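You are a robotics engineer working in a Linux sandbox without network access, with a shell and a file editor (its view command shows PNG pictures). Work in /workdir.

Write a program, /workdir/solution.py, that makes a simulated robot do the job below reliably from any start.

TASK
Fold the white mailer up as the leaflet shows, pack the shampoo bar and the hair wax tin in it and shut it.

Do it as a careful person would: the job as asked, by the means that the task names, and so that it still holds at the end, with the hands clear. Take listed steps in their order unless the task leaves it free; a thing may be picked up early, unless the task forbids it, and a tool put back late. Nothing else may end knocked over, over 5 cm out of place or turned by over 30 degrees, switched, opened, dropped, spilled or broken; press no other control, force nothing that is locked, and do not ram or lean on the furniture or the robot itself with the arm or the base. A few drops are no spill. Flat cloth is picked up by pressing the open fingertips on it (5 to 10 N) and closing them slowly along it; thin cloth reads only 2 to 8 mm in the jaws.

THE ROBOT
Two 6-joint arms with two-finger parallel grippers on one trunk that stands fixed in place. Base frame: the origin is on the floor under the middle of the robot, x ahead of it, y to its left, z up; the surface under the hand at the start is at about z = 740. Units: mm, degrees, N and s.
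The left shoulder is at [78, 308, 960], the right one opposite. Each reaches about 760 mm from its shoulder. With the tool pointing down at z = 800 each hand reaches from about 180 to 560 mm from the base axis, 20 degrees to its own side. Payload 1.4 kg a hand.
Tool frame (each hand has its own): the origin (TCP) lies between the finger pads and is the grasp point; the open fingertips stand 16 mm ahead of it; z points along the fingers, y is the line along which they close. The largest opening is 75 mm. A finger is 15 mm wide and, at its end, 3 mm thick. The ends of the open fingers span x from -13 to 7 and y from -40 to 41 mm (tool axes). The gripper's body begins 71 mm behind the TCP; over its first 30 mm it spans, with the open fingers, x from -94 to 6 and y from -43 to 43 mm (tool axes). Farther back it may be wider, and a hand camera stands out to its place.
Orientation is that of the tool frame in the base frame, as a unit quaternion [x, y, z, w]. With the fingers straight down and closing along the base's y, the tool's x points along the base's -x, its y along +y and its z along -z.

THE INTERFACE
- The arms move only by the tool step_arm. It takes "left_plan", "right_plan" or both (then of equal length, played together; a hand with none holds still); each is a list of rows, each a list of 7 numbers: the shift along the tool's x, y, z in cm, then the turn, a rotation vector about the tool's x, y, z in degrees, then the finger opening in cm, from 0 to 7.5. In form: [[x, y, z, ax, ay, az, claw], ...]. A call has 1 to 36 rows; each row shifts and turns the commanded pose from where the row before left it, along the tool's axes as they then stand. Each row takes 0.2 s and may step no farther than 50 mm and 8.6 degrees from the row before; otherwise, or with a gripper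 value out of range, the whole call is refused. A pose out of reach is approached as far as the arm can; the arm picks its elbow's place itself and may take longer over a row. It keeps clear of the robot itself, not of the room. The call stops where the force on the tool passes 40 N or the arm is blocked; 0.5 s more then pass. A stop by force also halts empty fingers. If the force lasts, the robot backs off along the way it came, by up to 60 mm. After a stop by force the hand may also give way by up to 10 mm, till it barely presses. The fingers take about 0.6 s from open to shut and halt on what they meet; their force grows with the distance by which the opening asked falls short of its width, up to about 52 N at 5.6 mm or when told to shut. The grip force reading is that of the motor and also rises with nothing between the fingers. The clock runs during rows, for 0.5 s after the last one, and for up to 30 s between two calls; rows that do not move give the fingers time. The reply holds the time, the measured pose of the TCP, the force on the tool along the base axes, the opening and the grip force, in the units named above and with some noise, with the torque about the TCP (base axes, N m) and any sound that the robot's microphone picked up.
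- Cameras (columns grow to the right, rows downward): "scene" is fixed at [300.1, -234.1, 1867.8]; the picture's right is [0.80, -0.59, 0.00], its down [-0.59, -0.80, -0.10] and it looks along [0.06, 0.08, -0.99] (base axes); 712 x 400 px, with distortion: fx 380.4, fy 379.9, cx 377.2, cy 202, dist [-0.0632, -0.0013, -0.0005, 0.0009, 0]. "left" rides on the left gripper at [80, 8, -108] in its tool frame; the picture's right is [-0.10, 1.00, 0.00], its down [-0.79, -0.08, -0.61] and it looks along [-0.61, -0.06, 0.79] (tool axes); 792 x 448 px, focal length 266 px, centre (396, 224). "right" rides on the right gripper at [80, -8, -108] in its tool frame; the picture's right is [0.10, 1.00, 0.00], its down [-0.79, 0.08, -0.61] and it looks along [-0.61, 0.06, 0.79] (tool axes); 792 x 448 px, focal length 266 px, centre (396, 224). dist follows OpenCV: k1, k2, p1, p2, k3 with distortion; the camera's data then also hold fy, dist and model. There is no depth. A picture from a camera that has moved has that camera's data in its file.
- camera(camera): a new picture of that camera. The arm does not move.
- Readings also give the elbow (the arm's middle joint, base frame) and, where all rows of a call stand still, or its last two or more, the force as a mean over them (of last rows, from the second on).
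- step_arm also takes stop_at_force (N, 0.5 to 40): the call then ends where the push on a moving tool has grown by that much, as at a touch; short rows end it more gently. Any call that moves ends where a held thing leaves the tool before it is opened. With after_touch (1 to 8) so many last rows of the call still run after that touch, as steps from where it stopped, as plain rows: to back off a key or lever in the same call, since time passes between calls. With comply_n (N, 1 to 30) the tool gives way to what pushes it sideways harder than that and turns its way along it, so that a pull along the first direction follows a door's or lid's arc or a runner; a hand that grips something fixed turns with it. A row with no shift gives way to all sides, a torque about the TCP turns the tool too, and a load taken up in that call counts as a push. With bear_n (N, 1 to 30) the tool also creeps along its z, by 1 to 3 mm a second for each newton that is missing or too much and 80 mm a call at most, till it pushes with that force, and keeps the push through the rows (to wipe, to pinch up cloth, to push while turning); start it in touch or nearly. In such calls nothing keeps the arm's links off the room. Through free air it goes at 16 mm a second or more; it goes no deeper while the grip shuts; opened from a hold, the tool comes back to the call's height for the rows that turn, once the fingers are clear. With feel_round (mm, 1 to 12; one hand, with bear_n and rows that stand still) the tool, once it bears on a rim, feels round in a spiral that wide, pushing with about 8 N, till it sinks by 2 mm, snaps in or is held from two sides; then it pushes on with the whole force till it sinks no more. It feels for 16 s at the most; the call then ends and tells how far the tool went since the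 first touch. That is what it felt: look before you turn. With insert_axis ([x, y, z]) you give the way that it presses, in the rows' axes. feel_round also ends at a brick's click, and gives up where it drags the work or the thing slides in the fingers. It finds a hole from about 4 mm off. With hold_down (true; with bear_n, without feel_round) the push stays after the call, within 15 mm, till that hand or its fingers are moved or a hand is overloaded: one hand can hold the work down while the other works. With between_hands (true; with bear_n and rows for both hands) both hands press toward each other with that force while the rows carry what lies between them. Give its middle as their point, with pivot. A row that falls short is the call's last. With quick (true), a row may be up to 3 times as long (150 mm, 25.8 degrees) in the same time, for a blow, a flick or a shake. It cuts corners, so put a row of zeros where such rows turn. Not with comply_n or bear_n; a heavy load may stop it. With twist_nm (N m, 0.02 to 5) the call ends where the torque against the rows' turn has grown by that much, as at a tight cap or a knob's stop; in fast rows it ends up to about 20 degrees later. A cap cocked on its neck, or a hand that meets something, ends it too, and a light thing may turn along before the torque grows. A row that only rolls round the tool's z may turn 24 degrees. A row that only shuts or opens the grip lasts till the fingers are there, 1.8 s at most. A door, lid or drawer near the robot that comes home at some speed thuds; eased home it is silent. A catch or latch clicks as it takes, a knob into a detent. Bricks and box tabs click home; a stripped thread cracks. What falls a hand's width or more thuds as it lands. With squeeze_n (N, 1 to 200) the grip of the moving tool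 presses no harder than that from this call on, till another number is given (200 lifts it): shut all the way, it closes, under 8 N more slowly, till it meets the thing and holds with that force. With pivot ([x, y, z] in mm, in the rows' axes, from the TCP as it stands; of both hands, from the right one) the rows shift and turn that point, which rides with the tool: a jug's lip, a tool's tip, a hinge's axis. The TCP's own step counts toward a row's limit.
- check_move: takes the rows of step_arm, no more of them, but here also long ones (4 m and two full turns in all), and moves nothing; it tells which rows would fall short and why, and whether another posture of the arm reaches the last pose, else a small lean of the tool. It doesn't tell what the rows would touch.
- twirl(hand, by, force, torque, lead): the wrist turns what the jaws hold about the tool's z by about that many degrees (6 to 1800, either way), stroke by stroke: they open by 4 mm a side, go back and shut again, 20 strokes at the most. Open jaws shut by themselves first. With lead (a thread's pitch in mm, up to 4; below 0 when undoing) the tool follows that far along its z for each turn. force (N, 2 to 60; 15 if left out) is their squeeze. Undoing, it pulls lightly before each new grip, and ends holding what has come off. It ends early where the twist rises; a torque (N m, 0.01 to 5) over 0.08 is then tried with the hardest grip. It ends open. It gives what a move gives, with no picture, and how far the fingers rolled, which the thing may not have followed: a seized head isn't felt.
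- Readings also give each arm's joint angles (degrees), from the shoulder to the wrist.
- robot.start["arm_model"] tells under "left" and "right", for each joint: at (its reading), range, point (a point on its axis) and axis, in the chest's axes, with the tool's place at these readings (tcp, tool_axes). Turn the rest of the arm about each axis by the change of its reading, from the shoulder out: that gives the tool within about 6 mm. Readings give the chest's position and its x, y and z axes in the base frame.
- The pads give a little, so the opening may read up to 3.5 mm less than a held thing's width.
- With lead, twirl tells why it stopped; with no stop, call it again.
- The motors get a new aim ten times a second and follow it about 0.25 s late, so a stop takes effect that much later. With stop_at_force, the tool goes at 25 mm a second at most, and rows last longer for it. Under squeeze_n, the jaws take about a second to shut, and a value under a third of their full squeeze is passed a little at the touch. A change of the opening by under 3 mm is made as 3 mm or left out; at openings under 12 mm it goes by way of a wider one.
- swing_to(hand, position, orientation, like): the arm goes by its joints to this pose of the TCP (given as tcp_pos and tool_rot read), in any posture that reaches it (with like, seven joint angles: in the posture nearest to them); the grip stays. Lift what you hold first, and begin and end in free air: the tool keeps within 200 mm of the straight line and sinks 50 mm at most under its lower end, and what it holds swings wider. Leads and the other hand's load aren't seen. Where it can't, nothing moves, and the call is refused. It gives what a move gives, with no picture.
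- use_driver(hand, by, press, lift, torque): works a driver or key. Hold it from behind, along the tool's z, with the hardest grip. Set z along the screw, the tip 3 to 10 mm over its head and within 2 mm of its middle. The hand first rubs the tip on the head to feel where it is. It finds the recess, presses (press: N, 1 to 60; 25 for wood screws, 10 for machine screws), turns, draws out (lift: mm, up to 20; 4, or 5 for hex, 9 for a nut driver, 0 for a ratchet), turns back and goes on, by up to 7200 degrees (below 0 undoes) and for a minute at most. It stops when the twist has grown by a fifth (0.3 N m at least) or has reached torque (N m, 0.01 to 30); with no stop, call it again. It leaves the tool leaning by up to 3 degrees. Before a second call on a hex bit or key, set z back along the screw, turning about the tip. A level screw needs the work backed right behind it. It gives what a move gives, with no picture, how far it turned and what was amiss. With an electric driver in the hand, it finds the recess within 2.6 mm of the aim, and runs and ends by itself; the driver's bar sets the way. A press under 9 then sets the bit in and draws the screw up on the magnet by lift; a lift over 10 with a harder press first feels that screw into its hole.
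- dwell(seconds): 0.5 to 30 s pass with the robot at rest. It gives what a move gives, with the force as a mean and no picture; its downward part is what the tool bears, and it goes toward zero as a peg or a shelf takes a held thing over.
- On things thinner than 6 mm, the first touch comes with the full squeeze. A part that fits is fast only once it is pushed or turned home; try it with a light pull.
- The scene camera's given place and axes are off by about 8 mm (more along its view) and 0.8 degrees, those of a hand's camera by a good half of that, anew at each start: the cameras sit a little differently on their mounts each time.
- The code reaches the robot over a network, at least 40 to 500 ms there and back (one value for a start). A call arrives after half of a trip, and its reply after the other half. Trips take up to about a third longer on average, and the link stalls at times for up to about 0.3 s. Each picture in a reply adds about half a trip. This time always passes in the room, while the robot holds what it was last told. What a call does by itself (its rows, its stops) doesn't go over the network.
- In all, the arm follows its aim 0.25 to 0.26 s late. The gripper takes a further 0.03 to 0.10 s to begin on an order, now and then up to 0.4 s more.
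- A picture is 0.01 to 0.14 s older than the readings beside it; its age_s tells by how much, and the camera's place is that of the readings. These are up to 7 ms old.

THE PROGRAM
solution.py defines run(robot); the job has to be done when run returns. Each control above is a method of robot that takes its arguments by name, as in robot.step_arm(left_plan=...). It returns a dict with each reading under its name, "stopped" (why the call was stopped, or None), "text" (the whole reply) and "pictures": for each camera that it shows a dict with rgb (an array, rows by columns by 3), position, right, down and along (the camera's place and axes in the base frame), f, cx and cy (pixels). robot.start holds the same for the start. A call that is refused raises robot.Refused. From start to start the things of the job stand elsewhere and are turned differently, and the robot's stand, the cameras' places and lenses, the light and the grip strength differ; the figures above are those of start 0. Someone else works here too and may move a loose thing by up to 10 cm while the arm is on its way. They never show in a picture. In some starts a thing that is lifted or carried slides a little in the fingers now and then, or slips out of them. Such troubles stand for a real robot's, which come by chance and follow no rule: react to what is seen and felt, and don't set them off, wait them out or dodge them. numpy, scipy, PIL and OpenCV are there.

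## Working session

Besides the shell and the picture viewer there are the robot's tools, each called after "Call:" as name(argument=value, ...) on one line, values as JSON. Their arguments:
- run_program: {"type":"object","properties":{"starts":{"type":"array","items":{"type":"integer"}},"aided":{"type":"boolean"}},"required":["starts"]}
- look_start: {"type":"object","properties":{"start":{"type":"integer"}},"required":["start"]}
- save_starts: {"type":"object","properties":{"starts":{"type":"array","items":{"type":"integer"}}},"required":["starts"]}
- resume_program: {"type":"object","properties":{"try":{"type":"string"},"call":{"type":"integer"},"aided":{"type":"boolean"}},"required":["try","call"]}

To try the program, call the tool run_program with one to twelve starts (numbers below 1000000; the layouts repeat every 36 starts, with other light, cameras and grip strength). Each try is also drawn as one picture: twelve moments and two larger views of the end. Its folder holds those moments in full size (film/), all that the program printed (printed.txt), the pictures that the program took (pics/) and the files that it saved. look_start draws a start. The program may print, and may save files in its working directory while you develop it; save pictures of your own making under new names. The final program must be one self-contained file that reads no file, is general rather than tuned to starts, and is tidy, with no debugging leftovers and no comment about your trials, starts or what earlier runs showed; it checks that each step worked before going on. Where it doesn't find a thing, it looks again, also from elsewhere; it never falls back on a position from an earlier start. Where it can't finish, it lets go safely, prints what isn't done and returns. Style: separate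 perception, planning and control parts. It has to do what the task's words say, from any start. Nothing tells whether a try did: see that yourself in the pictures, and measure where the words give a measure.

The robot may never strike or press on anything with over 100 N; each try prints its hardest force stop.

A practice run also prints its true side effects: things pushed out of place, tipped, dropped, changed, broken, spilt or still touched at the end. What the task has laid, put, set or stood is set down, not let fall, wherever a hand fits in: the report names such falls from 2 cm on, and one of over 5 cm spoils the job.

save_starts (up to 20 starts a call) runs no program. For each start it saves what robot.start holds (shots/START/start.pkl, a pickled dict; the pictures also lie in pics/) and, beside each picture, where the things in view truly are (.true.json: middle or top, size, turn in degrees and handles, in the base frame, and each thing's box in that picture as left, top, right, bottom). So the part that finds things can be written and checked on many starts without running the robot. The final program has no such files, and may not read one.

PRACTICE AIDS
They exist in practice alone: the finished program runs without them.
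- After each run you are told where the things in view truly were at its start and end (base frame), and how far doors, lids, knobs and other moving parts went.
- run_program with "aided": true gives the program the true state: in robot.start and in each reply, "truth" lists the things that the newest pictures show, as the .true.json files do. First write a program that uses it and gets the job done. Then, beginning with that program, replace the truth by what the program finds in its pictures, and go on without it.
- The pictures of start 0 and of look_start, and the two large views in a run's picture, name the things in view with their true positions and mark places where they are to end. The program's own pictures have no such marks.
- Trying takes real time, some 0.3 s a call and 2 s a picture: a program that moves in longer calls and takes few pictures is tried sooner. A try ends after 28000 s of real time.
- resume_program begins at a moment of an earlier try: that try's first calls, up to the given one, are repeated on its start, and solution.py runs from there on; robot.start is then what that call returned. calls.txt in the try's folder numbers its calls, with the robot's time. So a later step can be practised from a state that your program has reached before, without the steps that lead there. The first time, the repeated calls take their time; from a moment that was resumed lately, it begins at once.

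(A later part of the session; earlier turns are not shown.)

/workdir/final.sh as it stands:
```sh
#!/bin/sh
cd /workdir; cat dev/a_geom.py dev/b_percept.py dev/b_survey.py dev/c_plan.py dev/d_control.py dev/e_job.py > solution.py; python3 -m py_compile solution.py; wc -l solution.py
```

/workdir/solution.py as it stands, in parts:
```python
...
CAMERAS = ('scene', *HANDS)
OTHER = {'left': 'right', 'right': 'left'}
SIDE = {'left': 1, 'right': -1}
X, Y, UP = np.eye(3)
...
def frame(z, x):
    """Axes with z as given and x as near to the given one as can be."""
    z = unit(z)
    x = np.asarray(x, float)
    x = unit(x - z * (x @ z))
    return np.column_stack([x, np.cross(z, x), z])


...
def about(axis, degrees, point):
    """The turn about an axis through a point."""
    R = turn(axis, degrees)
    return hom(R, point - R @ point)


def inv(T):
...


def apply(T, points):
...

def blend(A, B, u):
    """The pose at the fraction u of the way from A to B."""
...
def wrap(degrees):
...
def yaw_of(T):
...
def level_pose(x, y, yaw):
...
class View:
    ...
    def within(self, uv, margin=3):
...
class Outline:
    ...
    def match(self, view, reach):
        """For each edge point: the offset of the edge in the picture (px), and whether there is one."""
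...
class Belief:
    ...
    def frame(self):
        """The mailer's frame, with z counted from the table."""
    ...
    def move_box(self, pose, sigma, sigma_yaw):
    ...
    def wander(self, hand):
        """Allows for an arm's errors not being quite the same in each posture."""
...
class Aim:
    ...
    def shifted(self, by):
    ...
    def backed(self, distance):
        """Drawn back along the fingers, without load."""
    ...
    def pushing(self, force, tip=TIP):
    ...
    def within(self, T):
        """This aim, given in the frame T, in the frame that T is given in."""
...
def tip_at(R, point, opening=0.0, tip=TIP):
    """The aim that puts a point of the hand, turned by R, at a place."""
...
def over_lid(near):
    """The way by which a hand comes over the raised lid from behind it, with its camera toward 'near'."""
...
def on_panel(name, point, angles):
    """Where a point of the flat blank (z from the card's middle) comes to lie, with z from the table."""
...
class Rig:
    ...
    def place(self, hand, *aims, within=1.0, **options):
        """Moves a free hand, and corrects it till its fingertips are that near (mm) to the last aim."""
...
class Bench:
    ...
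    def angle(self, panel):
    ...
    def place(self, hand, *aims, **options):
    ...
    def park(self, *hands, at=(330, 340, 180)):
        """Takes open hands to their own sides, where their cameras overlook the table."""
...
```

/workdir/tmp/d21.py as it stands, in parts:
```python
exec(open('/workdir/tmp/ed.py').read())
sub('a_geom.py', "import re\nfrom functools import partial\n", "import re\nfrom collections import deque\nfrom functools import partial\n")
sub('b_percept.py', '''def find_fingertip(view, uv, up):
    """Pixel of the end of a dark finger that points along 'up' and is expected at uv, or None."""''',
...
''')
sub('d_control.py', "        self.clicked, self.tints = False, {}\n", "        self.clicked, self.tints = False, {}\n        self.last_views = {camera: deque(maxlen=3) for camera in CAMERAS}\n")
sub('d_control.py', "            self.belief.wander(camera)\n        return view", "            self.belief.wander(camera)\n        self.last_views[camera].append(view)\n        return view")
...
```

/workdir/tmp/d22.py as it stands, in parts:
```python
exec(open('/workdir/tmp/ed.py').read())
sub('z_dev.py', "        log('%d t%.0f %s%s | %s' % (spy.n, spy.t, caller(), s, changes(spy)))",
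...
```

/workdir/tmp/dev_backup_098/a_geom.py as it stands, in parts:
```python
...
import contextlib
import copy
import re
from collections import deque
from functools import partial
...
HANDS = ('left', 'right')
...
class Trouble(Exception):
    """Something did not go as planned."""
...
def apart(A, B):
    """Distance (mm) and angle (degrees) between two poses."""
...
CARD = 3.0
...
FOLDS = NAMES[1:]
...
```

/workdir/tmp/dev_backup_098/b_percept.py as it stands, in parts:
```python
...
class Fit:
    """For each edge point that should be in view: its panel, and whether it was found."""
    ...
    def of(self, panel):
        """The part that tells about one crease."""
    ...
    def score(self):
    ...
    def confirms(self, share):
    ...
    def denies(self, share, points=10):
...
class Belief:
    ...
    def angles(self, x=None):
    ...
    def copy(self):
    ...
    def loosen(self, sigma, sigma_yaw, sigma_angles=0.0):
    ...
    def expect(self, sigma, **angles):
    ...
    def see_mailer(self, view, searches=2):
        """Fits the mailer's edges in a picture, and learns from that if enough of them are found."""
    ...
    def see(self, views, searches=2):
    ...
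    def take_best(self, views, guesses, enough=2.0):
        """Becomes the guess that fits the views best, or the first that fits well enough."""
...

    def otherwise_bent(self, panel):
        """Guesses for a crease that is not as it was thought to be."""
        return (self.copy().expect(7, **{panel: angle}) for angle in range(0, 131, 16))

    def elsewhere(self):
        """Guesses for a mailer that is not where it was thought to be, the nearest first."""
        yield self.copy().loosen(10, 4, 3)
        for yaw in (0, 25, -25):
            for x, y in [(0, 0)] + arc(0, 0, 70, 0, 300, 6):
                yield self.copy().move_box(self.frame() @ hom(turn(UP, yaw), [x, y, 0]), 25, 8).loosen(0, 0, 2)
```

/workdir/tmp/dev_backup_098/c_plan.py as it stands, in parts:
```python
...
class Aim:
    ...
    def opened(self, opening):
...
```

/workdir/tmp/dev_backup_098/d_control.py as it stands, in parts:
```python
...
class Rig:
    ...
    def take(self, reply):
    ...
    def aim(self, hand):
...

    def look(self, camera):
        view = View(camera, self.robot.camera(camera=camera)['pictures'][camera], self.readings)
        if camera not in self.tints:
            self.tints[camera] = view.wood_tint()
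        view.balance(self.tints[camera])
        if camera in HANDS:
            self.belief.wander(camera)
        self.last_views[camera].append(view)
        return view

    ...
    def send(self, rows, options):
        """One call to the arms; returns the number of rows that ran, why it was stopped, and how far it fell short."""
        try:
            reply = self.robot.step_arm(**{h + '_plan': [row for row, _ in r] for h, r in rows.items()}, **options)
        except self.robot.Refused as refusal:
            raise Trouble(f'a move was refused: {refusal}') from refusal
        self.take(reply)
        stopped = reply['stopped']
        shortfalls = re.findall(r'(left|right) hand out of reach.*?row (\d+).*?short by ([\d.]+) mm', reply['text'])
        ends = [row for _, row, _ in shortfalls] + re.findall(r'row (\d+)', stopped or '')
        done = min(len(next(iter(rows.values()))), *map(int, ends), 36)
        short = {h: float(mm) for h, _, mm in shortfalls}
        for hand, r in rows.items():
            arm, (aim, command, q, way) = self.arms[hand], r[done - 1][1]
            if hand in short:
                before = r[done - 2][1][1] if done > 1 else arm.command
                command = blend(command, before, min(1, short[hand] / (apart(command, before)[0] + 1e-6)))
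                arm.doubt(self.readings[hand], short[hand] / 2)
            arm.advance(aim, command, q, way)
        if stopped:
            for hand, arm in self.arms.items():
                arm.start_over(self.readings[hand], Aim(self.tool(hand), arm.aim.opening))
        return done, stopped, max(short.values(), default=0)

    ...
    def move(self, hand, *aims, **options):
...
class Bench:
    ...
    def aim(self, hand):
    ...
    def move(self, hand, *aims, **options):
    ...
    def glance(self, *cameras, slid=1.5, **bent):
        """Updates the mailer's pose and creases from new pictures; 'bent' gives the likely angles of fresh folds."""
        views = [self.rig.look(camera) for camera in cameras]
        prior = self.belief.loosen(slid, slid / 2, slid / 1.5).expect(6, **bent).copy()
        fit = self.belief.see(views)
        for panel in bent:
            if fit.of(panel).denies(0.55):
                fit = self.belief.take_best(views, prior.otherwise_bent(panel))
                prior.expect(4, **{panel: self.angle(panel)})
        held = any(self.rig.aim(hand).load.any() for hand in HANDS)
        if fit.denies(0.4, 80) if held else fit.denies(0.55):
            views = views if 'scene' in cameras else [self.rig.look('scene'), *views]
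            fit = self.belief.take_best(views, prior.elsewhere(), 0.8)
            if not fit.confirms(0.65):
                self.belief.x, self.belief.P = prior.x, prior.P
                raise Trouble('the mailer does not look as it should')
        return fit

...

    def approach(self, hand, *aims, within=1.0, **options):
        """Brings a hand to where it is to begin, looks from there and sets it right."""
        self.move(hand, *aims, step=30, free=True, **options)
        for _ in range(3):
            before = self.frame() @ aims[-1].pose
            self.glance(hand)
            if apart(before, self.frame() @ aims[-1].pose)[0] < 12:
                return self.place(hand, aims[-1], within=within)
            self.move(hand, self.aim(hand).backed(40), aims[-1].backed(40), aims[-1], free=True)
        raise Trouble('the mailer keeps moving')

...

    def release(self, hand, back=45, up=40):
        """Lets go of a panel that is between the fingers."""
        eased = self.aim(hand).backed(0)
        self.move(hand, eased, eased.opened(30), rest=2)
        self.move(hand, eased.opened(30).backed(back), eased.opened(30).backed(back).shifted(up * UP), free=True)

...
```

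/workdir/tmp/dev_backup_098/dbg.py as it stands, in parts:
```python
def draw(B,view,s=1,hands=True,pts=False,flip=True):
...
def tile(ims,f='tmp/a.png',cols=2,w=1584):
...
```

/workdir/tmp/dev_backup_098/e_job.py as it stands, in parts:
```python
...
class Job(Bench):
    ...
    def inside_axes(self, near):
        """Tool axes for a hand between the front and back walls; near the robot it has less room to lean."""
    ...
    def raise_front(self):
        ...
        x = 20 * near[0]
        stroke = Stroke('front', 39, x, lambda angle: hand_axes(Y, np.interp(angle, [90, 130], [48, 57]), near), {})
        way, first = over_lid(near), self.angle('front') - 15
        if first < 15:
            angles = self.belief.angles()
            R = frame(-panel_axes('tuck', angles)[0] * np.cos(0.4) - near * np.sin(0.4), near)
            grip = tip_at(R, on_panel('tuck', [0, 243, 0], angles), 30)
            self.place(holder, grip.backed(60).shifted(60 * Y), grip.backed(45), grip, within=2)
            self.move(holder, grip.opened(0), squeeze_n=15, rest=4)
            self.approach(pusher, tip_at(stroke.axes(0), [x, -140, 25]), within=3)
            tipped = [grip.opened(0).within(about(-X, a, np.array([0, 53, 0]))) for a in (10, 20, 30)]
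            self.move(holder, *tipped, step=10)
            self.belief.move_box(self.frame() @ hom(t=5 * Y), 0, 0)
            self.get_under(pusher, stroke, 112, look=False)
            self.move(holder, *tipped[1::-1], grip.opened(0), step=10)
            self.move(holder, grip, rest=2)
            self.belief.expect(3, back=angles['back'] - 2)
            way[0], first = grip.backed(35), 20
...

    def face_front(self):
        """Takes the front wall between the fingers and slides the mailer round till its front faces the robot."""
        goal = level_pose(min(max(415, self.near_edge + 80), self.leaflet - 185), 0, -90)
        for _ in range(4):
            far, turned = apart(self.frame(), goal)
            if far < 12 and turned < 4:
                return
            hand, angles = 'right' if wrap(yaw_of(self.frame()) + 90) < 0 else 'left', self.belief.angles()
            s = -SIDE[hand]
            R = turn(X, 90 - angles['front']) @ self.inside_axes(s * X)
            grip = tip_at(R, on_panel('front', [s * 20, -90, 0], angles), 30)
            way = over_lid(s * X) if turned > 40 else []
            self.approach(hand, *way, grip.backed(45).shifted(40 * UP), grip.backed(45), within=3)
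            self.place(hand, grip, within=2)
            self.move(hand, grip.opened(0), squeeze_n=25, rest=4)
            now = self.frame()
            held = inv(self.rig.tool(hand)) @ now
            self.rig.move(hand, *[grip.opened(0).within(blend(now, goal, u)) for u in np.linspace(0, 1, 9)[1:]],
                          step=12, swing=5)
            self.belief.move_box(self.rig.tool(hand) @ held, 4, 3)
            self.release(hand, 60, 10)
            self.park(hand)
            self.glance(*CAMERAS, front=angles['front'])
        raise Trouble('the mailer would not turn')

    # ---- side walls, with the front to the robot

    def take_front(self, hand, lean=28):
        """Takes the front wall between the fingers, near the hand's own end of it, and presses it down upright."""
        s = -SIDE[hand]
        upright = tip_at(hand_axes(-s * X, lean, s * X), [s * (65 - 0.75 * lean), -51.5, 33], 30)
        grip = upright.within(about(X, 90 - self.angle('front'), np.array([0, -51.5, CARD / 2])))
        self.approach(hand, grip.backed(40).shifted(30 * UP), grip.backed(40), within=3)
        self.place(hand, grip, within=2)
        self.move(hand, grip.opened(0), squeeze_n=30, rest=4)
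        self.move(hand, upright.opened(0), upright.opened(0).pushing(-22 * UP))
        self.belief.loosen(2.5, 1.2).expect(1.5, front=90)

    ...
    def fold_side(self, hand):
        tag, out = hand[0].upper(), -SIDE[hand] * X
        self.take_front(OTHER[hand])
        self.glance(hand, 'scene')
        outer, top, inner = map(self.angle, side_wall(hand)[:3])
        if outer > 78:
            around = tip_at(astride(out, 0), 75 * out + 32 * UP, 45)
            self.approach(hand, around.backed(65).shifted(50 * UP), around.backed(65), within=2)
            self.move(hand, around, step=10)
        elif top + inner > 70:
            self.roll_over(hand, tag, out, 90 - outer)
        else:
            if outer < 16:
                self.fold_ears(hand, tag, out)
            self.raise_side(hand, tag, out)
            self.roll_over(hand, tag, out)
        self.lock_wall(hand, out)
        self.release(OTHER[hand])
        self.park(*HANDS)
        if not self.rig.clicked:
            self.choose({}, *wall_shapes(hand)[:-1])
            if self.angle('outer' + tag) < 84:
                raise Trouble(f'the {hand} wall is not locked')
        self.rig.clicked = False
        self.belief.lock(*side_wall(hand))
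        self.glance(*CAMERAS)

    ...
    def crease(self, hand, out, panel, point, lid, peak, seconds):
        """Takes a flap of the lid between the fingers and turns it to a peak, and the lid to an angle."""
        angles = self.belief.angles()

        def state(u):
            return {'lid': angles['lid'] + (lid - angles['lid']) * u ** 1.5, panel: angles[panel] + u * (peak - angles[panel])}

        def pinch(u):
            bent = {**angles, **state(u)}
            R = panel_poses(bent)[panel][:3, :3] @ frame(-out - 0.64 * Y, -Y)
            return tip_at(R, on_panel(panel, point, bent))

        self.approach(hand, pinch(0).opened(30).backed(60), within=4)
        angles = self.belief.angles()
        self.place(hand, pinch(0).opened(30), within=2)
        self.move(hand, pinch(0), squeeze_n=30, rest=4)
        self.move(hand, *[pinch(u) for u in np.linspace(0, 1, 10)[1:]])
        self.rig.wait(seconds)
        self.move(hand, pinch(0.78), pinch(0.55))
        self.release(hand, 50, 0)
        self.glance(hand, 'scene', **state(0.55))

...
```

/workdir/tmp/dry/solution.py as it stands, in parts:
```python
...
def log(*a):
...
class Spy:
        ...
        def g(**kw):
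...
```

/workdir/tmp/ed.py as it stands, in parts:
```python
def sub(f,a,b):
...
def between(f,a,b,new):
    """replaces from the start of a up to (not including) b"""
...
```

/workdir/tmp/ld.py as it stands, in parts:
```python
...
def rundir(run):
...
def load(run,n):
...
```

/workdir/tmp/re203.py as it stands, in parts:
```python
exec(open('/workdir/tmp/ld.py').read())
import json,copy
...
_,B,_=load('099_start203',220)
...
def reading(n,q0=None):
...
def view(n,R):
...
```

```bash
cd /workdir && cat > tmp/e100.py <<'E'
exec(open('/workdir/tmp/ed.py').read())
# --- perception: searching creases anew
between('b_percept.py', "    def otherwise_bent(self, panel):", "    def elsewhere(self):", '''    def rebend(self, views, prior, fit, panels):
        """Searches anew for each of these creases that the fit denies; the prior takes on the angles found."""
        for panel in panels:
            if fit.of(panel).denies(0.55):
                fit = self.take_best(views, (prior.copy().expect(7, **{panel: angle}) for angle in range(0, 131, 16)))
                prior.expect(4, **{panel: self.angles()[panel]})
        return fit

    def find_again(self, views, *priors):
        """Searches for a mailer that has moved, and then for the creases that have changed with that."""
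        fit = self.take_best(views, itertools.chain(*[prior.elsewhere() for prior in priors]), 0.8)
        if fit.confirms(0.5) and not fit.confirms(0.8):
            loose = [name for name in FOLDS if name not in self.locked]
            fit = self.rebend(views, self.copy().loosen(3, 1.5), fit, loose)
        return fit

''')
sub('a_geom.py', "import copy\n", "import copy\nimport itertools\n")
# --- control
between('d_control.py', "        fit = self.belief.see(views)\n", "        held = any(", '''        rebent = prior.copy()
        fit = self.belief.rebend(views, rebent, self.belief.see(views), bent)
''')
sub('d_control.py', "            fit = self.belief.take_best(views, prior.elsewhere(), 0.8)\n",
    "            fit = self.belief.find_again(views, prior, *[rebent] * bool(bent))\n")
sub('d_control.py', '''        self.take(reply)
        stopped = reply['stopped']
''', '''        holders = [h for h in HANDS if h not in rows and self.bears(h, 14)]
        self.take(reply)
        stopped = reply['stopped']
        if not stopped and not all(self.bears(hand, 7) for hand in holders):
            stopped = 'the hand that holds the work down went slack'
''')
sub('d_control.py', '''    def look(self, camera):
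''', '''    def bears(self, hand, force):
        """Whether a hand is meant to press down harder than that, and does."""
        return min(-self.aim(hand).load[2], self.readings[hand].force[2]) > force

    def look(self, camera):
''')
sub('d_control.py', "    def approach(self, hand, *aims, within=1.0, **options):\n        \"\"\"Brings a hand to where it is to begin, looks from there and sets it right.\"\"\"\n        self.move(hand, *aims, step=30, free=True, **options)\n",
 "    def approach(self, hand, *aims, within=1.0, **bent):\n        \"\"\"Brings a hand to where it is to begin, looks from there and sets it right.\"\"\"\n        self.move(hand, *aims, step=30, free=True)\n")
sub('d_control.py', "            self.glance(hand)\n            if apart(before", "            self.glance(hand, **bent)\n            if apart(before")
sub('d_control.py', '''    def release(self, hand, back=45, up=40):
''', '''    def pinch(self, hand, grip, squeeze=30):
        """Shuts the fingers on a panel."""
        self.move(hand, grip.opened(0), squeeze_n=squeeze, rest=4)
        if self.rig.readings[hand].opening < CARD / 3:
            raise Trouble('the card is not between the fingers')

    def release(self, hand, back=45, up=40):
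''')
E
python3 tmp/e100.py && grep -n "approach" dev/e_job.py | cut -c1-170; grep -n "^CARD\|^TABLE" dev/*.py; grep -n "def about" -A4 dev/a_geom.py;  grep -n "def turn" -A4 dev/a_geom.py; grep -n "'front':" dev/a_geom.py
```

```text
197:        self.approach(hand, at.shifted(14 * Y + 50 * UP), at.shifted(8 * Y + 12 * UP))
218:        (self.approach if look else self.place)(hand, before.shifted(14 * out + 6 * UP))
268:            self.approach(pusher, stroke.aim(first).shifted(120 * Y), stroke.aim(first))
285:            self.approach(pusher, tip_at(stroke.axes(0), [x, -140, 25]), within=3)
295:            self.approach(pusher, stroke.aim(first).shifted(-50 * Y + 30 * UP), stroke.aim(first))
320:            self.approach(hand, *way, grip.backed(45).shifted(40 * UP), grip.backed(45), within=3)
340:        self.approach(hand, grip.backed(40).shifted(30 * UP), grip.backed(40), within=3)
354:        self.approach(hand, ready.shifted(40 * out + 75 * UP), ready.shifted(20 * out + 5 * UP), within=4)
407:        self.approach(hand, tip_at(axes(0), 238 * out - 15 * Y + 28 * UP), within=3)
438:            self.approach(hand, ready.shifted(70 * out + 70 * UP), ready.shifted(45 * out + 15 * UP), within=2)
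476:        self.approach(hand, touch.backed(30), touch.shifted(8 * UP), within=1.5)
487:            self.approach(hand, around.backed(65).shifted(50 * UP), around.backed(65), within=2)
521:        self.approach(hand, pinch(0).opened(30).backed(60), within=4)
542:        self.approach(hand, ready.backed(120).shifted(30 * UP), ready.backed(50), within=2)
dev/a_geom.py:117:CARD = 3.0
dev/a_geom.py:118:TABLE = 740.0
dev/model.py:3:CARD = 3.0
72:def about(axis, degrees, point):
73-    """The turn about an axis through a point."""
74-    R = turn(axis, degrees)
75-    return hom(R, point - R @ point)
76-
51:def turn(axis, degrees):
52-    return rotv(unit(axis) * np.radians(degrees))
53-
54-
55-def frame(z, x):
139:        'front': ('floor', (0, -51.5), (0, -1),
```

```bash
cd /workdir && cat > tmp/e101.py <<'E'
exec(open('/workdir/tmp/ed.py').read())
between('e_job.py', "    def face_front(self):", "    # ---- side walls, with", '''    def grip_front(self, hand, upright, above, *via, squeeze=30):
        """Takes the front wall between the fingers as it leans, and returns that grip; 'upright' is the one for no lean."""
        def grip():
            return upright.within(about(X, 90 - self.angle('front'), np.array([0, -51.5, CARD / 2])))

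        ready = grip().backed(above)
        self.approach(hand, *via, ready.shifted(35 * UP), ready, within=3, front=self.angle('front'))
        self.place(hand, grip().backed(above), grip(), within=2)
        self.pinch(hand, grip(), squeeze)
        return grip().opened(0)

    def slide_mailer(self, goal):
        """Takes the front wall between the fingers and slides the mailer round to a goal."""
        turning = wrap(yaw_of(goal) - yaw_of(self.frame()))
        hand = 'right' if turning > 0 else 'left'
        near = -SIDE[hand] * X
        way = over_lid(near) if abs(turning) > 40 else []
        grip = self.grip_front(hand, tip_at(self.inside_axes(near), 20 * near + [0, -51.5, 40], 30), 45, *way, squeeze=25)
        now = self.frame()
        held = inv(self.rig.tool(hand)) @ now
        self.rig.move(hand, *[grip.within(blend(now, goal, u)) for u in np.linspace(0, 1, 9)[1:]], step=12, swing=5)
        self.belief.move_box(self.rig.tool(hand) @ held, 4, 3)
        self.release(hand, 60, 10)
        self.park(hand)
        self.glance(*CAMERAS, front=self.angle('front'))

    def face_front(self, within=12, askew=4):
        """Brings the mailer before the robot, with its front toward it."""
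        goal = level_pose(min(max(415, self.near_edge + 80), self.leaflet - 185), 0, -90)
        for _ in range(4):
            far, turned = apart(self.frame(), goal)
            if far < within and turned < askew:
                return
            self.slide_mailer(goal)
        raise Trouble('the mailer would not turn')

''')
between('e_job.py', "        grip = upright.within(about(X, 90 - self.angle('front'), np.array([0, -51.5, CARD / 2])))\n        self.approach(hand, grip.backed(40)", "        self.move(hand, upright.opened(0), upright.opened(0).pushing(-22 * UP))", "        self.grip_front(hand, upright, 40)\n")
sub('e_job.py', "            self.move(holder, grip.opened(0), squeeze_n=15, rest=4)\n", "            self.pinch(holder, grip, 15)\n")
sub('e_job.py', "        self.move(hand, pinch(0), squeeze_n=30, rest=4)\n", "        self.pinch(hand, pinch(0))\n")
sub('e_job.py', "        self.take_front(OTHER[hand])\n", "        self.face_front(40, 10)\n        self.take_front(OTHER[hand])\n")
E
python3 tmp/e101.py && sed -i 's/def pinch(u):/def grip(u):/; s/pinch(0)/grip(0)/g; s/\[pinch(u) for u/[grip(u) for u/; s/pinch(0.78), pinch(0.55)/grip(0.78), grip(0.55)/' dev/e_job.py && sed -n '/def crease/,/def push_lid_back/p' dev/e_job.py && ./mk.sh && cp solution.py tmp/dry/solution.py && ./final.sh && cat > tmp/tf3.py <<'E'
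exec(open('/workdir/tmp/ld.py').read())
import re,multiprocessing as mp
def one(a):
    run,n,who=a
    try: v,B,t=load(run,n)
    except Exception as e: return None
    if 'front' not in t[1]: return None
    true=t[1]['front']; out=[]
    B.wander(v.name); B.loosen(1.5,.75,1)
    O=B.copy(); O.see([v])
    tool=lambda b: b.tool(v.name,v.readings[v.name].pose,v.readings[v.name].q)
    def edge(b): return apply(inv(tool(b))@b.frame(),on_panel('front',[0,-90,0],b.angles()))
    for d in (0,-12,12,-25):
        C=B.copy().expect(6,front=B.angles()['front']+d); fit=C.rebend([v],C.copy(),C.see([v]),['front'])
        out.append((C.angles()['front']-true,(edge(C)-edge(O))[1],fit.found.mean() if len(fit.found) else 0,len(fit.of('front').found)))
    return run,n,who,true,O.angles()['front']-true,np.array(out)
jobs=[]
for f in sorted(glob.glob('/workdir/runs/0[89]*/log.txt')):
    for l in open(f):
        m=re.match(r'  G (\d+)-\1 (take_front|face_front)',l)
        if m: jobs.append((f.split('/')[-2],int(m[1]),m[2]))
with mp.Pool(8) as p: R=[r for r in p.map(one,jobs) if r]
pickle.dump(R,open('tmp/tf3.pkl','wb'))
for who in ('take_front','face_front'):
    S=[r for r in R if r[2]==who]; print(who,len(S),'old err',np.percentile([r[4] for r in S],[0,5,50,95,100]))
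    for i,d in enumerate((0,-12,12,-25)):
        A=np.array([r[5][i] for r in S]); print('  ',d,'ang',np.percentile(A[:,0],[0,2,50,98,100]),'dy',np.percentile(A[:,1],[0,2,50,98,100]),'share',np.percentile(A[:,2]*100,[0,2,50]),'n',np.percentile(A[:,3],[0,5,50]))
for r in R:
    if abs(r[5][0][0])>5 or abs(r[5][0][1])>3: print(r[:5],r[5][0])
E
nproc; OMP_NUM_THREADS=1 OPENBLAS_NUM_THREADS=1 timeout 550 python3 tmp/tf3.py
```

```text
    def crease(self, hand, out, panel, point, lid, peak, seconds):
        """Takes a flap of the lid between the fingers and turns it to a peak, and the lid to an angle."""
        angles = self.belief.angles()

        def state(u):
            return {'lid': angles['lid'] + (lid - angles['lid']) * u ** 1.5, panel: angles[panel] + u * (peak - angles[panel])}

        def grip(u):
            bent = {**angles, **state(u)}
            R = panel_poses(bent)[panel][:3, :3] @ frame(-out - 0.64 * Y, -Y)
            return tip_at(R, on_panel(panel, point, bent))

        self.approach(hand, grip(0).opened(30).backed(60), within=4)
        angles = self.belief.angles()
        self.place(hand, grip(0).opened(30), within=2)
        self.pinch(hand, grip(0))
        self.move(hand, *[grip(u) for u in np.linspace(0, 1, 10)[1:]])
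        self.rig.wait(seconds)
        self.move(hand, grip(0.78), grip(0.55))
        self.release(hand, 50, 0)
        self.glance(hand, 'scene', **state(0.55))

    def push_lid_back(self, hand, out, peak, seconds):
2193 solution.py
2
take_front 228 old err [-2.2 -0.5  0.   2.   9.8]
   0 ang [-3.3 -1.3  0.   2.5 16.6] dy [-11.1  -0.8  -0.    0.8   6.5] share [60.1 65.5 77.5] n [0. 0. 1.]
   -12 ang [-16.3  -3.2   6.2  40.9  49.8] dy [-30.6 -22.    1.5  14.4  24.7] share [60.5 63.3 76.1] n [0. 0. 3.]
   12 ang [-2.1 -0.5 11.9 22.6 49.8] dy [-30.6  -9.5  -0.1   8.1  24.7] share [58.2 64.5 76.1] n [0. 0. 1.]
   -25 ang [-16.3  -3.2   6.2  40.9  49.8] dy [-30.6 -22.    1.5  14.4  24.7] share [60.5 63.3 76.1] n [0. 0. 3.]
face_front 49 old err [-1.8 -1.4 -0.7  0.1  0.3]
   0 ang [-2.4 -1.9 -0.7  0.1  0.3] dy [-0.1 -0.   0.   0.1  0.2] share [82.1 82.4 92. ] n [0. 0. 0.]
   -12 ang [-5.6 -5.3 -2.6 39.7 42.6] dy [-27.2 -23.3  -0.1  17.6  18.2] share [70.9 75.8 88.1] n [0. 0. 8.]
   12 ang [-5.6 -5.3 -1.5 39.7 42.6] dy [-27.2 -23.3  -1.5  17.6  18.2] share [70.9 75.8 89.6] n [0. 0. 4.]
   -25 ang [-5.6 -5.3 -2.5 39.7 42.6] dy [-27.2 -23.3  -0.1  17.6  18.2] share [70.9 75.8 88.4] n [0. 0. 8.]
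('086_start142', 229, 'take_front', 80.1, np.float64(0.03843049463876014)) [ 16.6 -11.1   0.8   7. ]
('093_start194', 326, 'take_front', 80.3, np.float64(9.819926295174938)) [-0.   6.5  0.9 40. ]
```

```bash
cd /workdir && cat > tmp/re203b.py <<'E'
exec(open('/workdir/tmp/re203.py').read().split("R={'left'")[0])
R={'left':reading(246),'right':reading(247)}
V=[view(n,R) for n in (245,246,247)]
B0=B.copy(); B0.loosen(8,3,3).expect(6,front=80); B0.see(V,3)
ims=[draw(B0,v,pts=True) for v in V]
print('fit',B0.x[B0.BOX],B0.angles())
P=B.copy(); P.move_box(B0.frame(),4,3).loosen(1.5,.75,1)
for a in (70,74,76,78,80,82,84,86,88):
    C=P.copy().expect(6,front=a); fs=[C.see_mailer(v) for v in V]; f=sum(fs,Fit()); print(a,'->%.0f'%C.angles()['front'],'score %.0f'%f.score(),['%d/%d'%(x.of('front').found.sum(),len(x.of('front').found)) for x in fs])
print()
for a in range(0,131,16):
    C=P.copy().expect(7,front=a); fs=[C.see_mailer(v,3) for v in V]; f=sum(fs,Fit()); print(a,'->%.0f'%C.angles()['front'],'score %.0f'%f.score(),['%d/%d'%(x.of('front').found.sum(),len(x.of('front').found)) for x in fs])
tile(ims)
E
python3 tmp/re203b.py
```

```text
fit [415.9  -3.6 741.4  -0.    0.   -1.6] {'front': np.float64(79.87047404428576), 'back': np.float64(81.05548930848039), 'lid': np.float64(5.242336441259959), 'tuck': np.float64(-0.08822641283103824), 'outerR': np.float64(0.7305737908485916), 'topR': np.float64(-0.31033161203626336), 'innerR': np.float64(0.503414163821131), 'backearR': np.float64(-9.792506111231848), 'frontearR': np.float64(-0.04496804643851071), 'wingR': np.float64(-0.7999244493705102), 'outerL': np.float64(0.012504494875265948), 'topL': np.float64(-0.5371229491480498), 'innerL': np.float64(0.8878567437303218), 'backearL': np.float64(-9.331132147166379), 'frontearL': np.float64(-0.25820676989987645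), 'wingL': np.float64(0.7516737831735097)}
70 ->70 score 492 ['0/0', '0/0', '0/0']
74 ->74 score 492 ['0/0', '0/0', '0/0']
76 ->76 score 442 ['0/0', '0/0', '0/0']
78 ->78 score 424 ['0/0', '0/0', '0/0']
80 ->81 score 392 ['10/35', '0/1', '5/13']
82 ->81 score 405 ['14/35', '11/16', '3/11']
84 ->82 score 398 ['10/28', '0/1', '5/13']
86 ->86 score 398 ['49/103', '65/117', '66/120']
88 ->87 score 401 ['47/103', '69/120', '67/120']

0 ->0 score 204 ['0/54', '0/71', '0/71']
16 ->16 score 193 ['0/55', '0/71', '1/71']
32 ->37 score 202 ['5/55', '0/70', '0/70']
48 ->48 score 186 ['0/56', '1/70', '0/70']
64 ->64 score 476 ['0/0', '0/0', '0/0']
80 ->82 score 386 ['10/35', '0/2', '3/11']
96 ->89 score 389 ['40/103', '66/120', '71/120']
112 ->109 score 309 ['38/105', '53/121', '52/121']
128 ->123 score 276 ['36/104', '47/122', '43/122']
```

View /workdir/tmp/a.png

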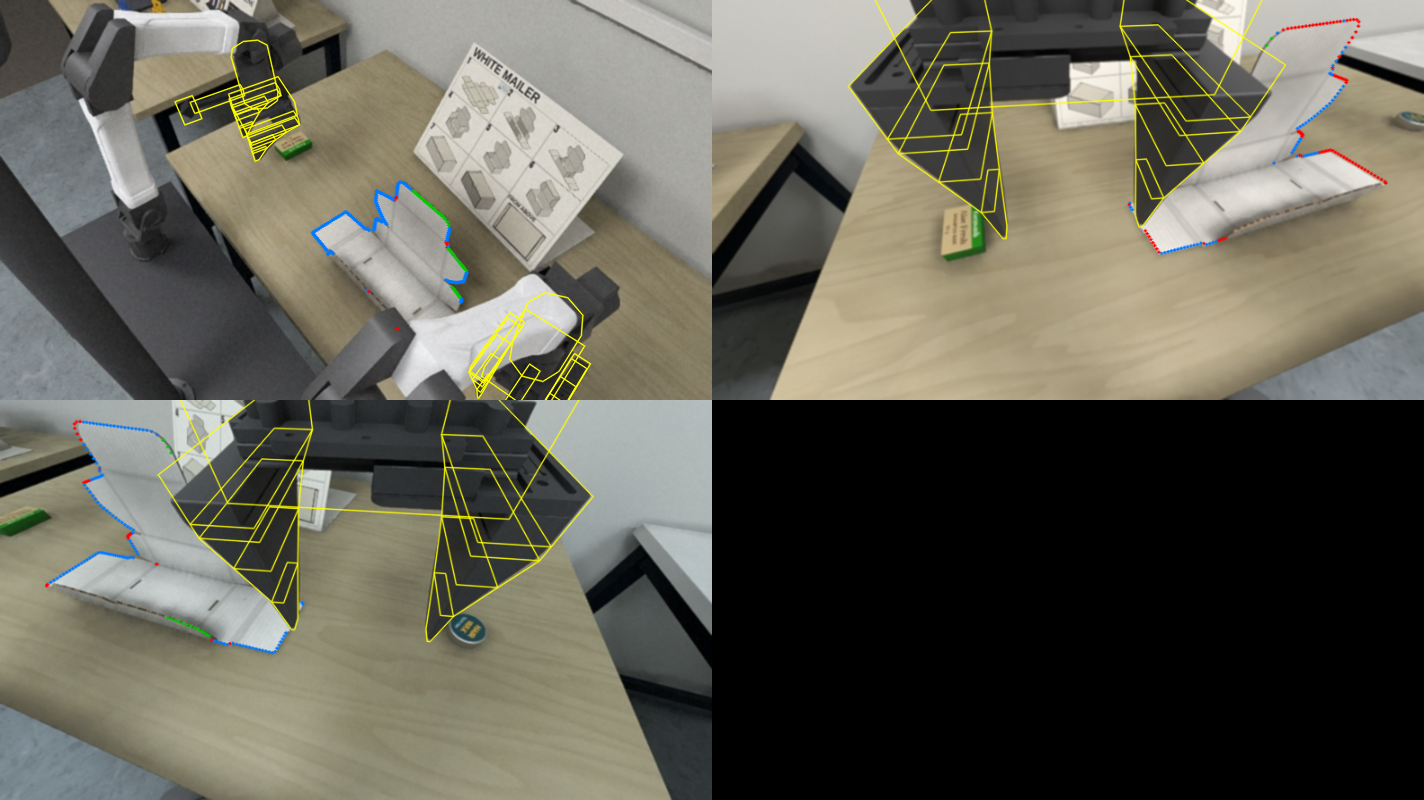

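```bash
cd /workdir && cat dev/dry.py; sed -n '/^def hand_hulls/,/^class Chain/p' dev/a_geom.py
```

```text
"""Kinematic dry run: prints the smallest joint margin and gaps for every play."""
import sys, pickle; sys.path.insert(0, '/workdir/tmp/dry')
import solution as S
from solution import *
def seg(P, a, b):
    d = b - a; u = np.clip((P - a) @ d / (d @ d), 0, 1)
    return np.linalg.norm(P - a - u[:, None] * d, axis=1)
def rod_points(rods): return [(a + np.linspace(0, 1, 12)[:, None] * (b - a), r) for a, b, r in rods]
_G2 = {n: np.vstack([g[::5], EDGE_AT[EDGE_PANEL == NAMES.index(n)]]) for n, g in S._G.items()}
def all_gaps(rig, T, q, w, M, angles, hands):
    out = {}
    PP = panel_poses(angles); pts = {n: apply(M, apply(PP[n], _G2[n]) + [0, 0, 1.5]) for n in NAMES}
    rods = {h: rig.chains[h].rods(q[h]) for h in HANDS}
    cloud = {h: apply(T[h], hand_model(h, w[h])[0][::6]) for h in HANDS}
    for h in hands:
        c = h[0] + ':'
        for n, P in pts.items():
            if np.linalg.norm(P - apply(T[h], [-20, 0, -80]), axis=1).min() < 150:
                d, a, i = hand_dist(h, T[h], w[h], P); out[c + a + '-' + n] = d - 1.5
            out[c + 'rod-' + n] = min((seg(P, a, b) - r).min() for a, b, r in rods[h]) - 1.5
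        part = hand_model(h, w[h])[1][::6]
        out[c + 'body-table'] = cloud[h][part >= 10, 2].min() - TABLE
        box = lambda P: np.linalg.norm(np.maximum(0, np.c_[P[:, 0] - 175, 795 - P[:, 2], P[:, 2] - 925]), axis=1).min()
        out[c + 'beam'] = min([box(cloud[h])] + [box(P) - r for P, r in rod_points(rods[h])]) - 5
    if np.linalg.norm(T['left'][:3, 3] - T['right'][:3, 3]) < 420:
        d, a, i = hand_dist('left', T['left'], w['left'], cloud['right']); out['HANDS ' + a + '-' + PARTS[hand_model('right', w['right'])[1][::6][i]]] = d - 10
        out['RODS'] = min([(seg(cloud[o], a, b) - r).min() for h, o in (HANDS, HANDS[::-1]) for a, b, r in rods[h]] + [(seg(P, a, b) - r - r2).min() for a, b, r in rods['left'] for P, r2 in rod_points(rods['right'])]) - 10
    return out
_aim = Stroke.aim
def aim2(self, angle, moment=0.0):
    a = _aim(self, angle, moment); a.state = self.state(angle); return a
Stroke.aim = aim2
_within = Aim.within
def within2(self, T):
    a = _within(self, T)
    if hasattr(self, 'state'): a.state = self.state
    return a
Aim.within = within2
HOLD = ['r']
class Fake:
    n = 0; t = 0
    def __init__(s, start): s.start = start; s.truth = []
    def dwell(s, **k): pass
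class DryRig(Rig):
    limit = 6; quiet = False
    def tool(self, h):
        return self.arms[h].aim.pose if self.arms[h].aim else Rig.tool(self, h)
    def wait(self, s): pass
    def place(self, hand, *aims, within=1.0, **o): return self.move(hand, *aims, **o)
    def play(self, paths, step=20, swing=6, **o):
        import inspect
        names = [f.function for f in inspect.stack()[1:9] if f.function not in ('move', 'place', 'play', 'travel', 'approach', 'carry', 'park')]
        line = [f.lineno for f in inspect.stack()[1:9] if f.function not in ('move', 'place', 'play', 'travel', 'approach', 'carry', 'park')][0]
        M = Mf(self); worst = {}; mar = (999,)
        for k, goals in enumerate(zip(*paths.values())):
            begin = {h: self.arms[h].aim for h in paths}
            n = max(1, int(max(max(apart(begin[h].pose, g.pose)[0] / 20, apart(begin[h].pose, g.pose)[1] / 10) for h, g in zip(paths, goals))))
            for i in range(n):
                st = self.belief.angles()
                for h, g in zip(paths, goals):
                    a = begin[h].toward(g, (i + 1) / n); c = self.chains[h]
                    q, short = c.solve(a.pose, self.arms[h].q); self.arms[h].q = q; self.arms[h].aim = a
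                    qc = q + c.jacobian(q).T @ a.load / Arm.STIFFNESS
                    m = np.degrees(np.minimum(qc - c.limits[:, 0], c.limits[:, 1] - qc)); mar = min(mar, (m.min() - short, h[0], int(m.argmin()) + 1, k))
                    if hasattr(g, 'state'):
                        s0 = getattr(begin[h], 'state', g.state)
                        st.update({p: s0.get(p, v) + (v - s0.get(p, v)) * (i + 1) / n for p, v in g.state.items()})
                        if i == n - 1: a.state = g.state
                if not self.quiet:
                    G = all_gaps(self, {h: self.arms[h].aim.pose for h in HANDS}, {h: self.arms[h].q for h in HANDS}, {h: self.arms[h].aim.opening for h in HANDS}, M, st, HANDS if any(hasattr(g, 'state') for g in goals) else paths)
                    for key, d in G.items():
                        if d < self.limit and d < worst.get(key, (99,))[0]: worst[key] = (d, k)
        self.worst_margin = min(getattr(self, 'worst_margin', (999,)), (*mar, names[0] + ':%d' % line))
        if not self.quiet:
            txt = ' '.join('%s %.0f@%d' % (key, *v) for key, v in sorted(worst.items(), key=lambda kv: kv[1]) if not ('f0' in key and v[0] > -3.5) and not (key[2:4] in ('f1','f2','f4') and key[0] == HOLD[0] and key.endswith(('earR', 'front'))))
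            if txt or mar[0] < 15: print('%-22s' % ('/'.join(names[:2][::-1]) + ':%d' % line), 'margin %.0f %s j%d@%d |' % mar, txt)
        return True
def make(x, y, yaw, start=26, **angles):
    rig = DryRig(Fake(pickle.load(open('/workdir/shots/%d/start.pkl' % start, 'rb'))))
    rig.belief.move_box(level_pose(x, y, yaw), 1, 1); rig.belief.expect(1, **angles)
    job = Job(rig); rig.quiet = True; job.park(*HANDS); rig.quiet = False
    return job
S.log = lambda *a, **k: None
def glance(self, *cams, slid=0, fingertips=False, **bent):
    self.belief.expect(1, **bent)
Job.glance = glance
def follow(self, hand, *aims, **k): self.move(hand, *aims)
Job.follow = follow
def hand_hulls(hand, opening):
    """Corners of convex pieces that make up a hand, in its tool frame."""
    cuts = [slab(-1, 7, 0, 1.6, 16), slab(-21, 7, 0, 6, -10), slab(-40, 7, 0, 16, -32),
            slab(-62, 7, 0, 23, -47), slab(-90, 7, 0, 23, -53), slab(-90, 7, 0, 23, -70)]
    hulls = [(np.array(a + b) + [0, opening / 2, 0]) * [1, s, 1] for s in (1, -1) for a, b in zip(cuts, cuts[1:])]
    hulls.append(np.array(slab(-94, 7, -43, 43, -62) + slab(-94, 7, -43, 43, -95)))
    hulls.append(np.array([(x, y, z) for x, y in arc(-44, 0, 33, 0, 315, 8) for z in (-95, -200)]))
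    y = 8 if hand == 'left' else -8
    hulls.append(np.array(slab(-15, 80, y - 7, y + 7, -112) + slab(-15, 80, y - 7, y + 7, -128)))
    hulls.append(np.array(slab(72, 104, y - 15, y + 15, -102) + slab(72, 104, y - 15, y + 15, -134)))
    return [h.astype(float) for h in hulls]


def camera_mount(hand):
    s = 1 if hand == 'left' else -1
    return hom(frame([-0.6092, -0.0596 * s, 0.7908], [-0.0974 * s, 0.9952, 0]), [79.8, 7.8 * s, -108.2])


class Chain:
```

```bash
cd /workdir && cat > tmp/rb.py <<'E'
# replay every logged glance that has fresh folds; list those where the crease search is set off
exec(open('/workdir/tmp/ld.py').read())
import re,multiprocessing as mp
def one(a):
    run,n0,n1,who=a
    try:
        _,k=pickle.load(open(rundir(run)+'/g_%03d.pkl'%n1,'rb'))
        k=dict(k); slid=k.pop('slid',1.5)
        if not k: return []
        L=[load(run,n) for n in range(n0,n1+1)]
    except Exception as e: return []
    V=[l[0] for l in L]; B=L[0][1]; T={}
    for l in L: T.update(l[2][1])
    for v in V:
        if v.name in HANDS: B.wander(v.name)
    prior=B.loosen(slid,slid/2,slid/1.5).expect(6,**k).copy(); fit=B.see(V); out=[]
    for p in k:
        f=fit.of(p)
        if f.denies(0.55):
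            a0=B.angles()[p]; s0=fit.score()
            fit=B.take_best(V,(prior.copy().expect(7,**{p:a}) for a in range(0,131,16))); g=fit.of(p)
            prior.expect(4,**{p:B.angles()[p]})
            out.append('%s %d %s %s exp %.0f first %.0f (%d/%d s%.0f) -> %.0f (%d/%d s%.0f) true %s'%(run,n0,who,p,k[p],a0,f.found.sum(),len(f.found),s0,B.angles()[p],g.found.sum(),len(g.found),fit.score(),T.get(p)))
    return out
jobs=[]
for f in sorted(glob.glob('/workdir/runs/0[89]*/log.txt')+glob.glob('/workdir/runs/07[5-9]*/log.txt')):
    for l in open(f):
        m=re.match(r'  G (\d+)-(\d+) (\w+)',l)
        if m: jobs.append((f.split('/')[-2],int(m[1]),int(m[2]),m[3]))
print(len(jobs),flush=True)
with mp.Pool(2) as p:
    for r in p.imap(one,jobs,20):
        for s in r: print(s,flush=True)
E
OMP_NUM_THREADS=1 OPENBLAS_NUM_THREADS=1 timeout 570 python3 tmp/rb.py > tmp/rb.txt; cat tmp/rb.txt | cut -c1-150
```

```text
4526multiprocessing.pool.RemoteTraceback: 
"""
Traceback (most recent call last):
  File "/workdir/tmp/rb.py", line 16, in one
    prior=B.loosen(slid,slid/2,slid/1.5).expect(6,**k).copy(); fit=B.see(V); out=[]
          ~~~~~~~~~~~~~~~~~~~~~~~~~~~~~~~~~~~~~^^^^^^^
  File "/workdir/tmp/dry/solution.py", line 574, in expect
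    i = self.ANGLES.start + FOLDS.index(name)
                            ~~~~~~~~~~~^^^^^^
ValueError: 'fingertips' is not in list
"""

The above exception was the direct cause of the following exception:

Traceback (most recent call last):
  File "/workdir/tmp/rb.py", line 32, in <module>
    for r in p.imap(one,jobs,20):
             ~~~~~~^^^^^^^^^^^^^
ValueError: 'fingertips' is not in list
```

```bash
cd /workdir && sed -i "s/slid=k.pop('slid',1.5)/slid=k.pop('slid',1.5); k.pop('fingertips',0)/" tmp/rb.py && OMP_NUM_THREADS=1 OPENBLAS_NUM_THREADS=1 timeout 570 python3 tmp/rb.py > tmp/rb.txt; cat tmp/rb.txt | cut -c1-150
```

```text
4526
075_start0 107 set_upright back exp 84 first 84 (2/87 s45) -> 2 (58/59 s235) true 1.5
075_start0 144 set_upright back exp 84 first 84 (1/86 s42) -> 2 (56/56 s234) true 1.9
075_start0 183 set_upright back exp 84 first 82 (2/95 s32) -> 3 (56/56 s242) true 2.2
075_start13 177 attempt front exp 68 first 66 (50/100 s311) -> 107 (39/105 s381) true 47.3
075_start13 203 set_upright front exp 84 first 86 (25/53 s287) -> 35 (26/30 s327) true 36.6
075_start13 246 set_upright front exp 84 first 84 (15/44 s182) -> 128 (38/53 s212) true 97.8
075_start13 264 face_front front exp 100 first 100 (15/240 s-787) -> 80 (13/89 s-592) true 56.1
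075_start15 226 face_front front exp 85 first 85 (7/120 s-667) -> 80 (0/33 s-639) true 43.7
075_start18 285 fold_side outerL exp 90 first 90 (25/92 s-580) -> 64 (31/64 s-585) true 89.6
075_start18 382 fold_ear backearR exp 92 first 87 (2/30 s68) -> -7 (20/21 s119) true -8.9
075_start18 399 fold_ear backearR exp 92 first 89 (2/30 s60) -> -7 (21/22 s104) true -8.9
077_start1 301 line_up_ears backearL exp 92 first 92 (1/14 s163) -> 79 (3/13 s172) true 88.8
077_start15 152 raise_front front exp 6 first 6 (0/18 s112) -> 32 (0/0 s127) true 0.5
077_start15 267 fold_side outerL exp 90 first 104 (54/151 s248) -> 51 (63/96 s352) true 51.8
077_start15 278 attempt backearL exp 89 first 92 (28/60 s331) -> 31 (5/16 s339) true 88.4
077_start15 278 attempt frontearL exp 89 first 91 (31/57 s339) -> 0 (0/0 s365) true 89.7
077_start15 301 fold_ear backearL exp 92 first 92 (1/14 s163) -> 79 (3/13 s172) true 88.8
077_start15 360 fold_side outerL exp 90 first 94 (65/159 s294) -> 14 (91/138 s380) true 14.3
077_start15 371 attempt topL exp 81 first 77 (52/101 s401) -> 15 (121/126 s557) true 44.0
077_start15 417 fold_side outerL exp 90 first 94 (49/159 s243) -> 3 (89/156 s312) true 6.4
081_start18 151 set_upright back exp 84 first 85 (32/105 s-19) -> 9 (72/75 s159) true 7.3
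081_start18 188 set_upright back exp 84 first 85 (21/97 s-34) -> 8 (75/78 s161) true 7.0
081_start18 222 set_upright back exp 84 first 85 (29/110 s-31) -> 14 (65/66 s156) true 7.5
081_start18 260 set_upright back exp 84 first 84 (26/107 s-36) -> 8 (75/76 s165) true 7.6
081_start20 271 fold_side outerL exp 90 first 105 (68/173 s368) -> 51 (74/117 s485) true 51.8
081_start20 282 attempt backearL exp 92 first 92 (11/22 s562) -> 93 (12/23 s556) true 93.0
081_start20 282 attempt frontearL exp 89 first 91 (15/30 s556) -> 115 (11/33 s566) true 89.3
081_start20 330 attempt outerL exp 5 first 7 (13/176 s224) -> 44 (127/148 s629) true 41.1
081_start20 377 attempt outerL exp 5 first 4 (44/182 s366) -> 40 (115/124 s627) true 41.1
081_start8 473 fold_wing wingR exp 90 first 90 (10/59 s87) -> 28 (34/34 s191) true 25.8
085_start130 344 fold_side outerR exp 90 first 81 (47/112 s286) -> -2 (102/176 s346) true 0.1
085_start130 355 attempt topR exp 81 first 83 (58/125 s314) -> 82 (59/121 s330) true 0.1
085_start130 355 attempt frontearR exp 90 first 91 (5/41 s330) -> 22 (17/19 s370) true 22.2
086_start115 273 attempt outerL exp 5 first -2 (18/142 s207) -> 98 (51/113 s385) true 89.8
086_start115 273 attempt topL exp -0 first 0 (11/67 s385) -> 110 (72/117 s503) true 69.8
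086_start115 273 attempt innerL exp 4 first 2 (28/73 s503) -> 31 (23/45 s501) true 108.0
086_start140 198 fold_ear backearL exp 92 first 93 (3/30 s104) -> 34 (26/26 s168) true 33.6
088_start141 568 attempt lid exp 65 first 63 (31/214 s-438) -> 59 (29/197 s-412) true 27.8
088_start141 568 attempt tuck exp 35 first 35 (8/78 s-412) -> 48 (9/78 s-439) true 54.7
088_start141 579 attempt lid exp 59 first 61 (30/216 s-435) -> 80 (4/177 s-423) true 27.8
088_start141 579 attempt tuck exp 48 first 48 (1/84 s-423) -> 0 (9/80 s-404) true 54.7
088_start141 590 attempt lid exp 80 first 70 (34/208 s-520) -> 96 (7/128 s-484) true 27.8
088_start141 590 attempt tuck exp 0 first 0 (5/82 s-484) -> 0 (8/82 s-493) true 54.7
088_start141 601 attempt lid exp 96 first 96 (9/151 s-473) -> 32 (17/158 s-438) true 27.8
088_start141 601 attempt tuck exp 0 first 0 (14/42 s-438) -> 96 (1/87 s-434) true 54.7
088_start141 601 attempt wingL exp 90 first 90 (4/12 s-434) -> 40 (8/37 s-408) true 85.5
088_start141 601 attempt wingR exp 80 first 80 (0/13 s-408) -> 80 (0/12 s-432) true 88.5
088_start145 275 attempt outerL exp 5 first 13 (31/155 s283) -> 43 (106/106 s605) true 45.5
088_start145 386 attempt outerR exp 4 first 2 (15/188 s70) -> 46 (14/119 s192) true 51.7
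088_start145 386 attempt topR exp 1 first 1 (0/88 s192) -> 63 (41/139 s318) true 58.0
088_start145 386 attempt innerR exp 3 first 2 (39/113 s318) -> 25 (57/111 s374) true 34.9
088_start146 275 attempt outerL exp 5 first 6 (30/118 s294) -> 71 (33/102 s359) true 51.4
088_start146 275 attempt topL exp 0 first 3 (12/63 s359) -> 12 (27/84 s378) true 56.9
088_start146 275 attempt innerL exp 4 first 1 (25/80 s378) -> 75 (23/54 s410) true 35.2
088_start146 401 attempt back exp 89 first 89 (45/204 s-356) -> 128 (54/134 s-263) true 88.9
088_start146 401 attempt outerR exp 4 first 4 (43/135 s-263) -> 0 (49/139 s-262) true None
088_start146 401 attempt topR exp 0 first 0 (34/83 s-262) -> 32 (19/87 s-302) true 1.2
088_start146 401 attempt innerR exp 4 first 4 (18/83 s-302) -> 112 (6/63 s-290) true 1.3
088_start146 401 attempt frontearR exp 93 first 93 (2/29 s-290) -> 80 (2/31 s-268) true None
088_start146 412 attempt back exp 128 first 121 (66/157 s-184) -> 120 (66/158 s-175) true 88.9
088_start146 412 attempt outerR exp 48 first 51 (52/149 s-175) -> 51 (53/148 s-188) true None
088_start146 412 attempt topR exp 103 first 105 (37/87 s-188) -> 40 (34/84 s-128) true 1.2
088_start146 412 attempt innerR exp 7 first 13 (33/81 s-128) -> 20 (43/79 s-128) true 1.3
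088_start146 412 attempt frontearR exp 112 first 112 (2/24 s-128) -> 128 (10/27 s-116) true None
089_start154 158 set_upright front exp 84 first 72 (50/99 s126) -> 52 (95/99 s232) true 52.6
089_start159 433 crease lid exp -15 first -16 (27/141 s-62) -> -5 (61/73 s118) true -3.4
093_start194 319 attempt frontearL exp 88 first 90 (14/26 s484) -> 86 (24/30 s534) true 89.5
093_start194 371 attempt outerL exp 90 first 101 (43/150 s276) -> 52 (122/169 s402) true 51.7
093_start194 371 attempt backearL exp 90 first 84 (15/32 s402) -> 81 (17/30 s409) true 78.7
093_start194 371 attempt frontearL exp 90 first 92 (13/33 s409) -> 91 (18/36 s413) true 89.5
093_start195 156 set_upright front exp 84 first 80 (15/43 s268) -> -1 (31/34 s324) true 0.0
099_start203 309 attempt back exp 90 first 90 (82/275 s-817) -> 128 (4/181 s-748) true None
099_start203 309 attempt outerL exp 90 first 90 (1/143 s-748) -> 80 (0/106 s-711) true 89.6
099_start203 309 attempt topL exp 90 first 90 (0/67 s-711) -> 48 (0/53 s-697) true None
099_start203 309 attempt innerL exp 90 first 90 (0/52 s-697) -> 32 (12/60 s-692) true None
099_start203 309 attempt backearL exp 90 first 90 (0/11 s-692) -> 112 (0/5 s-691) true None
```

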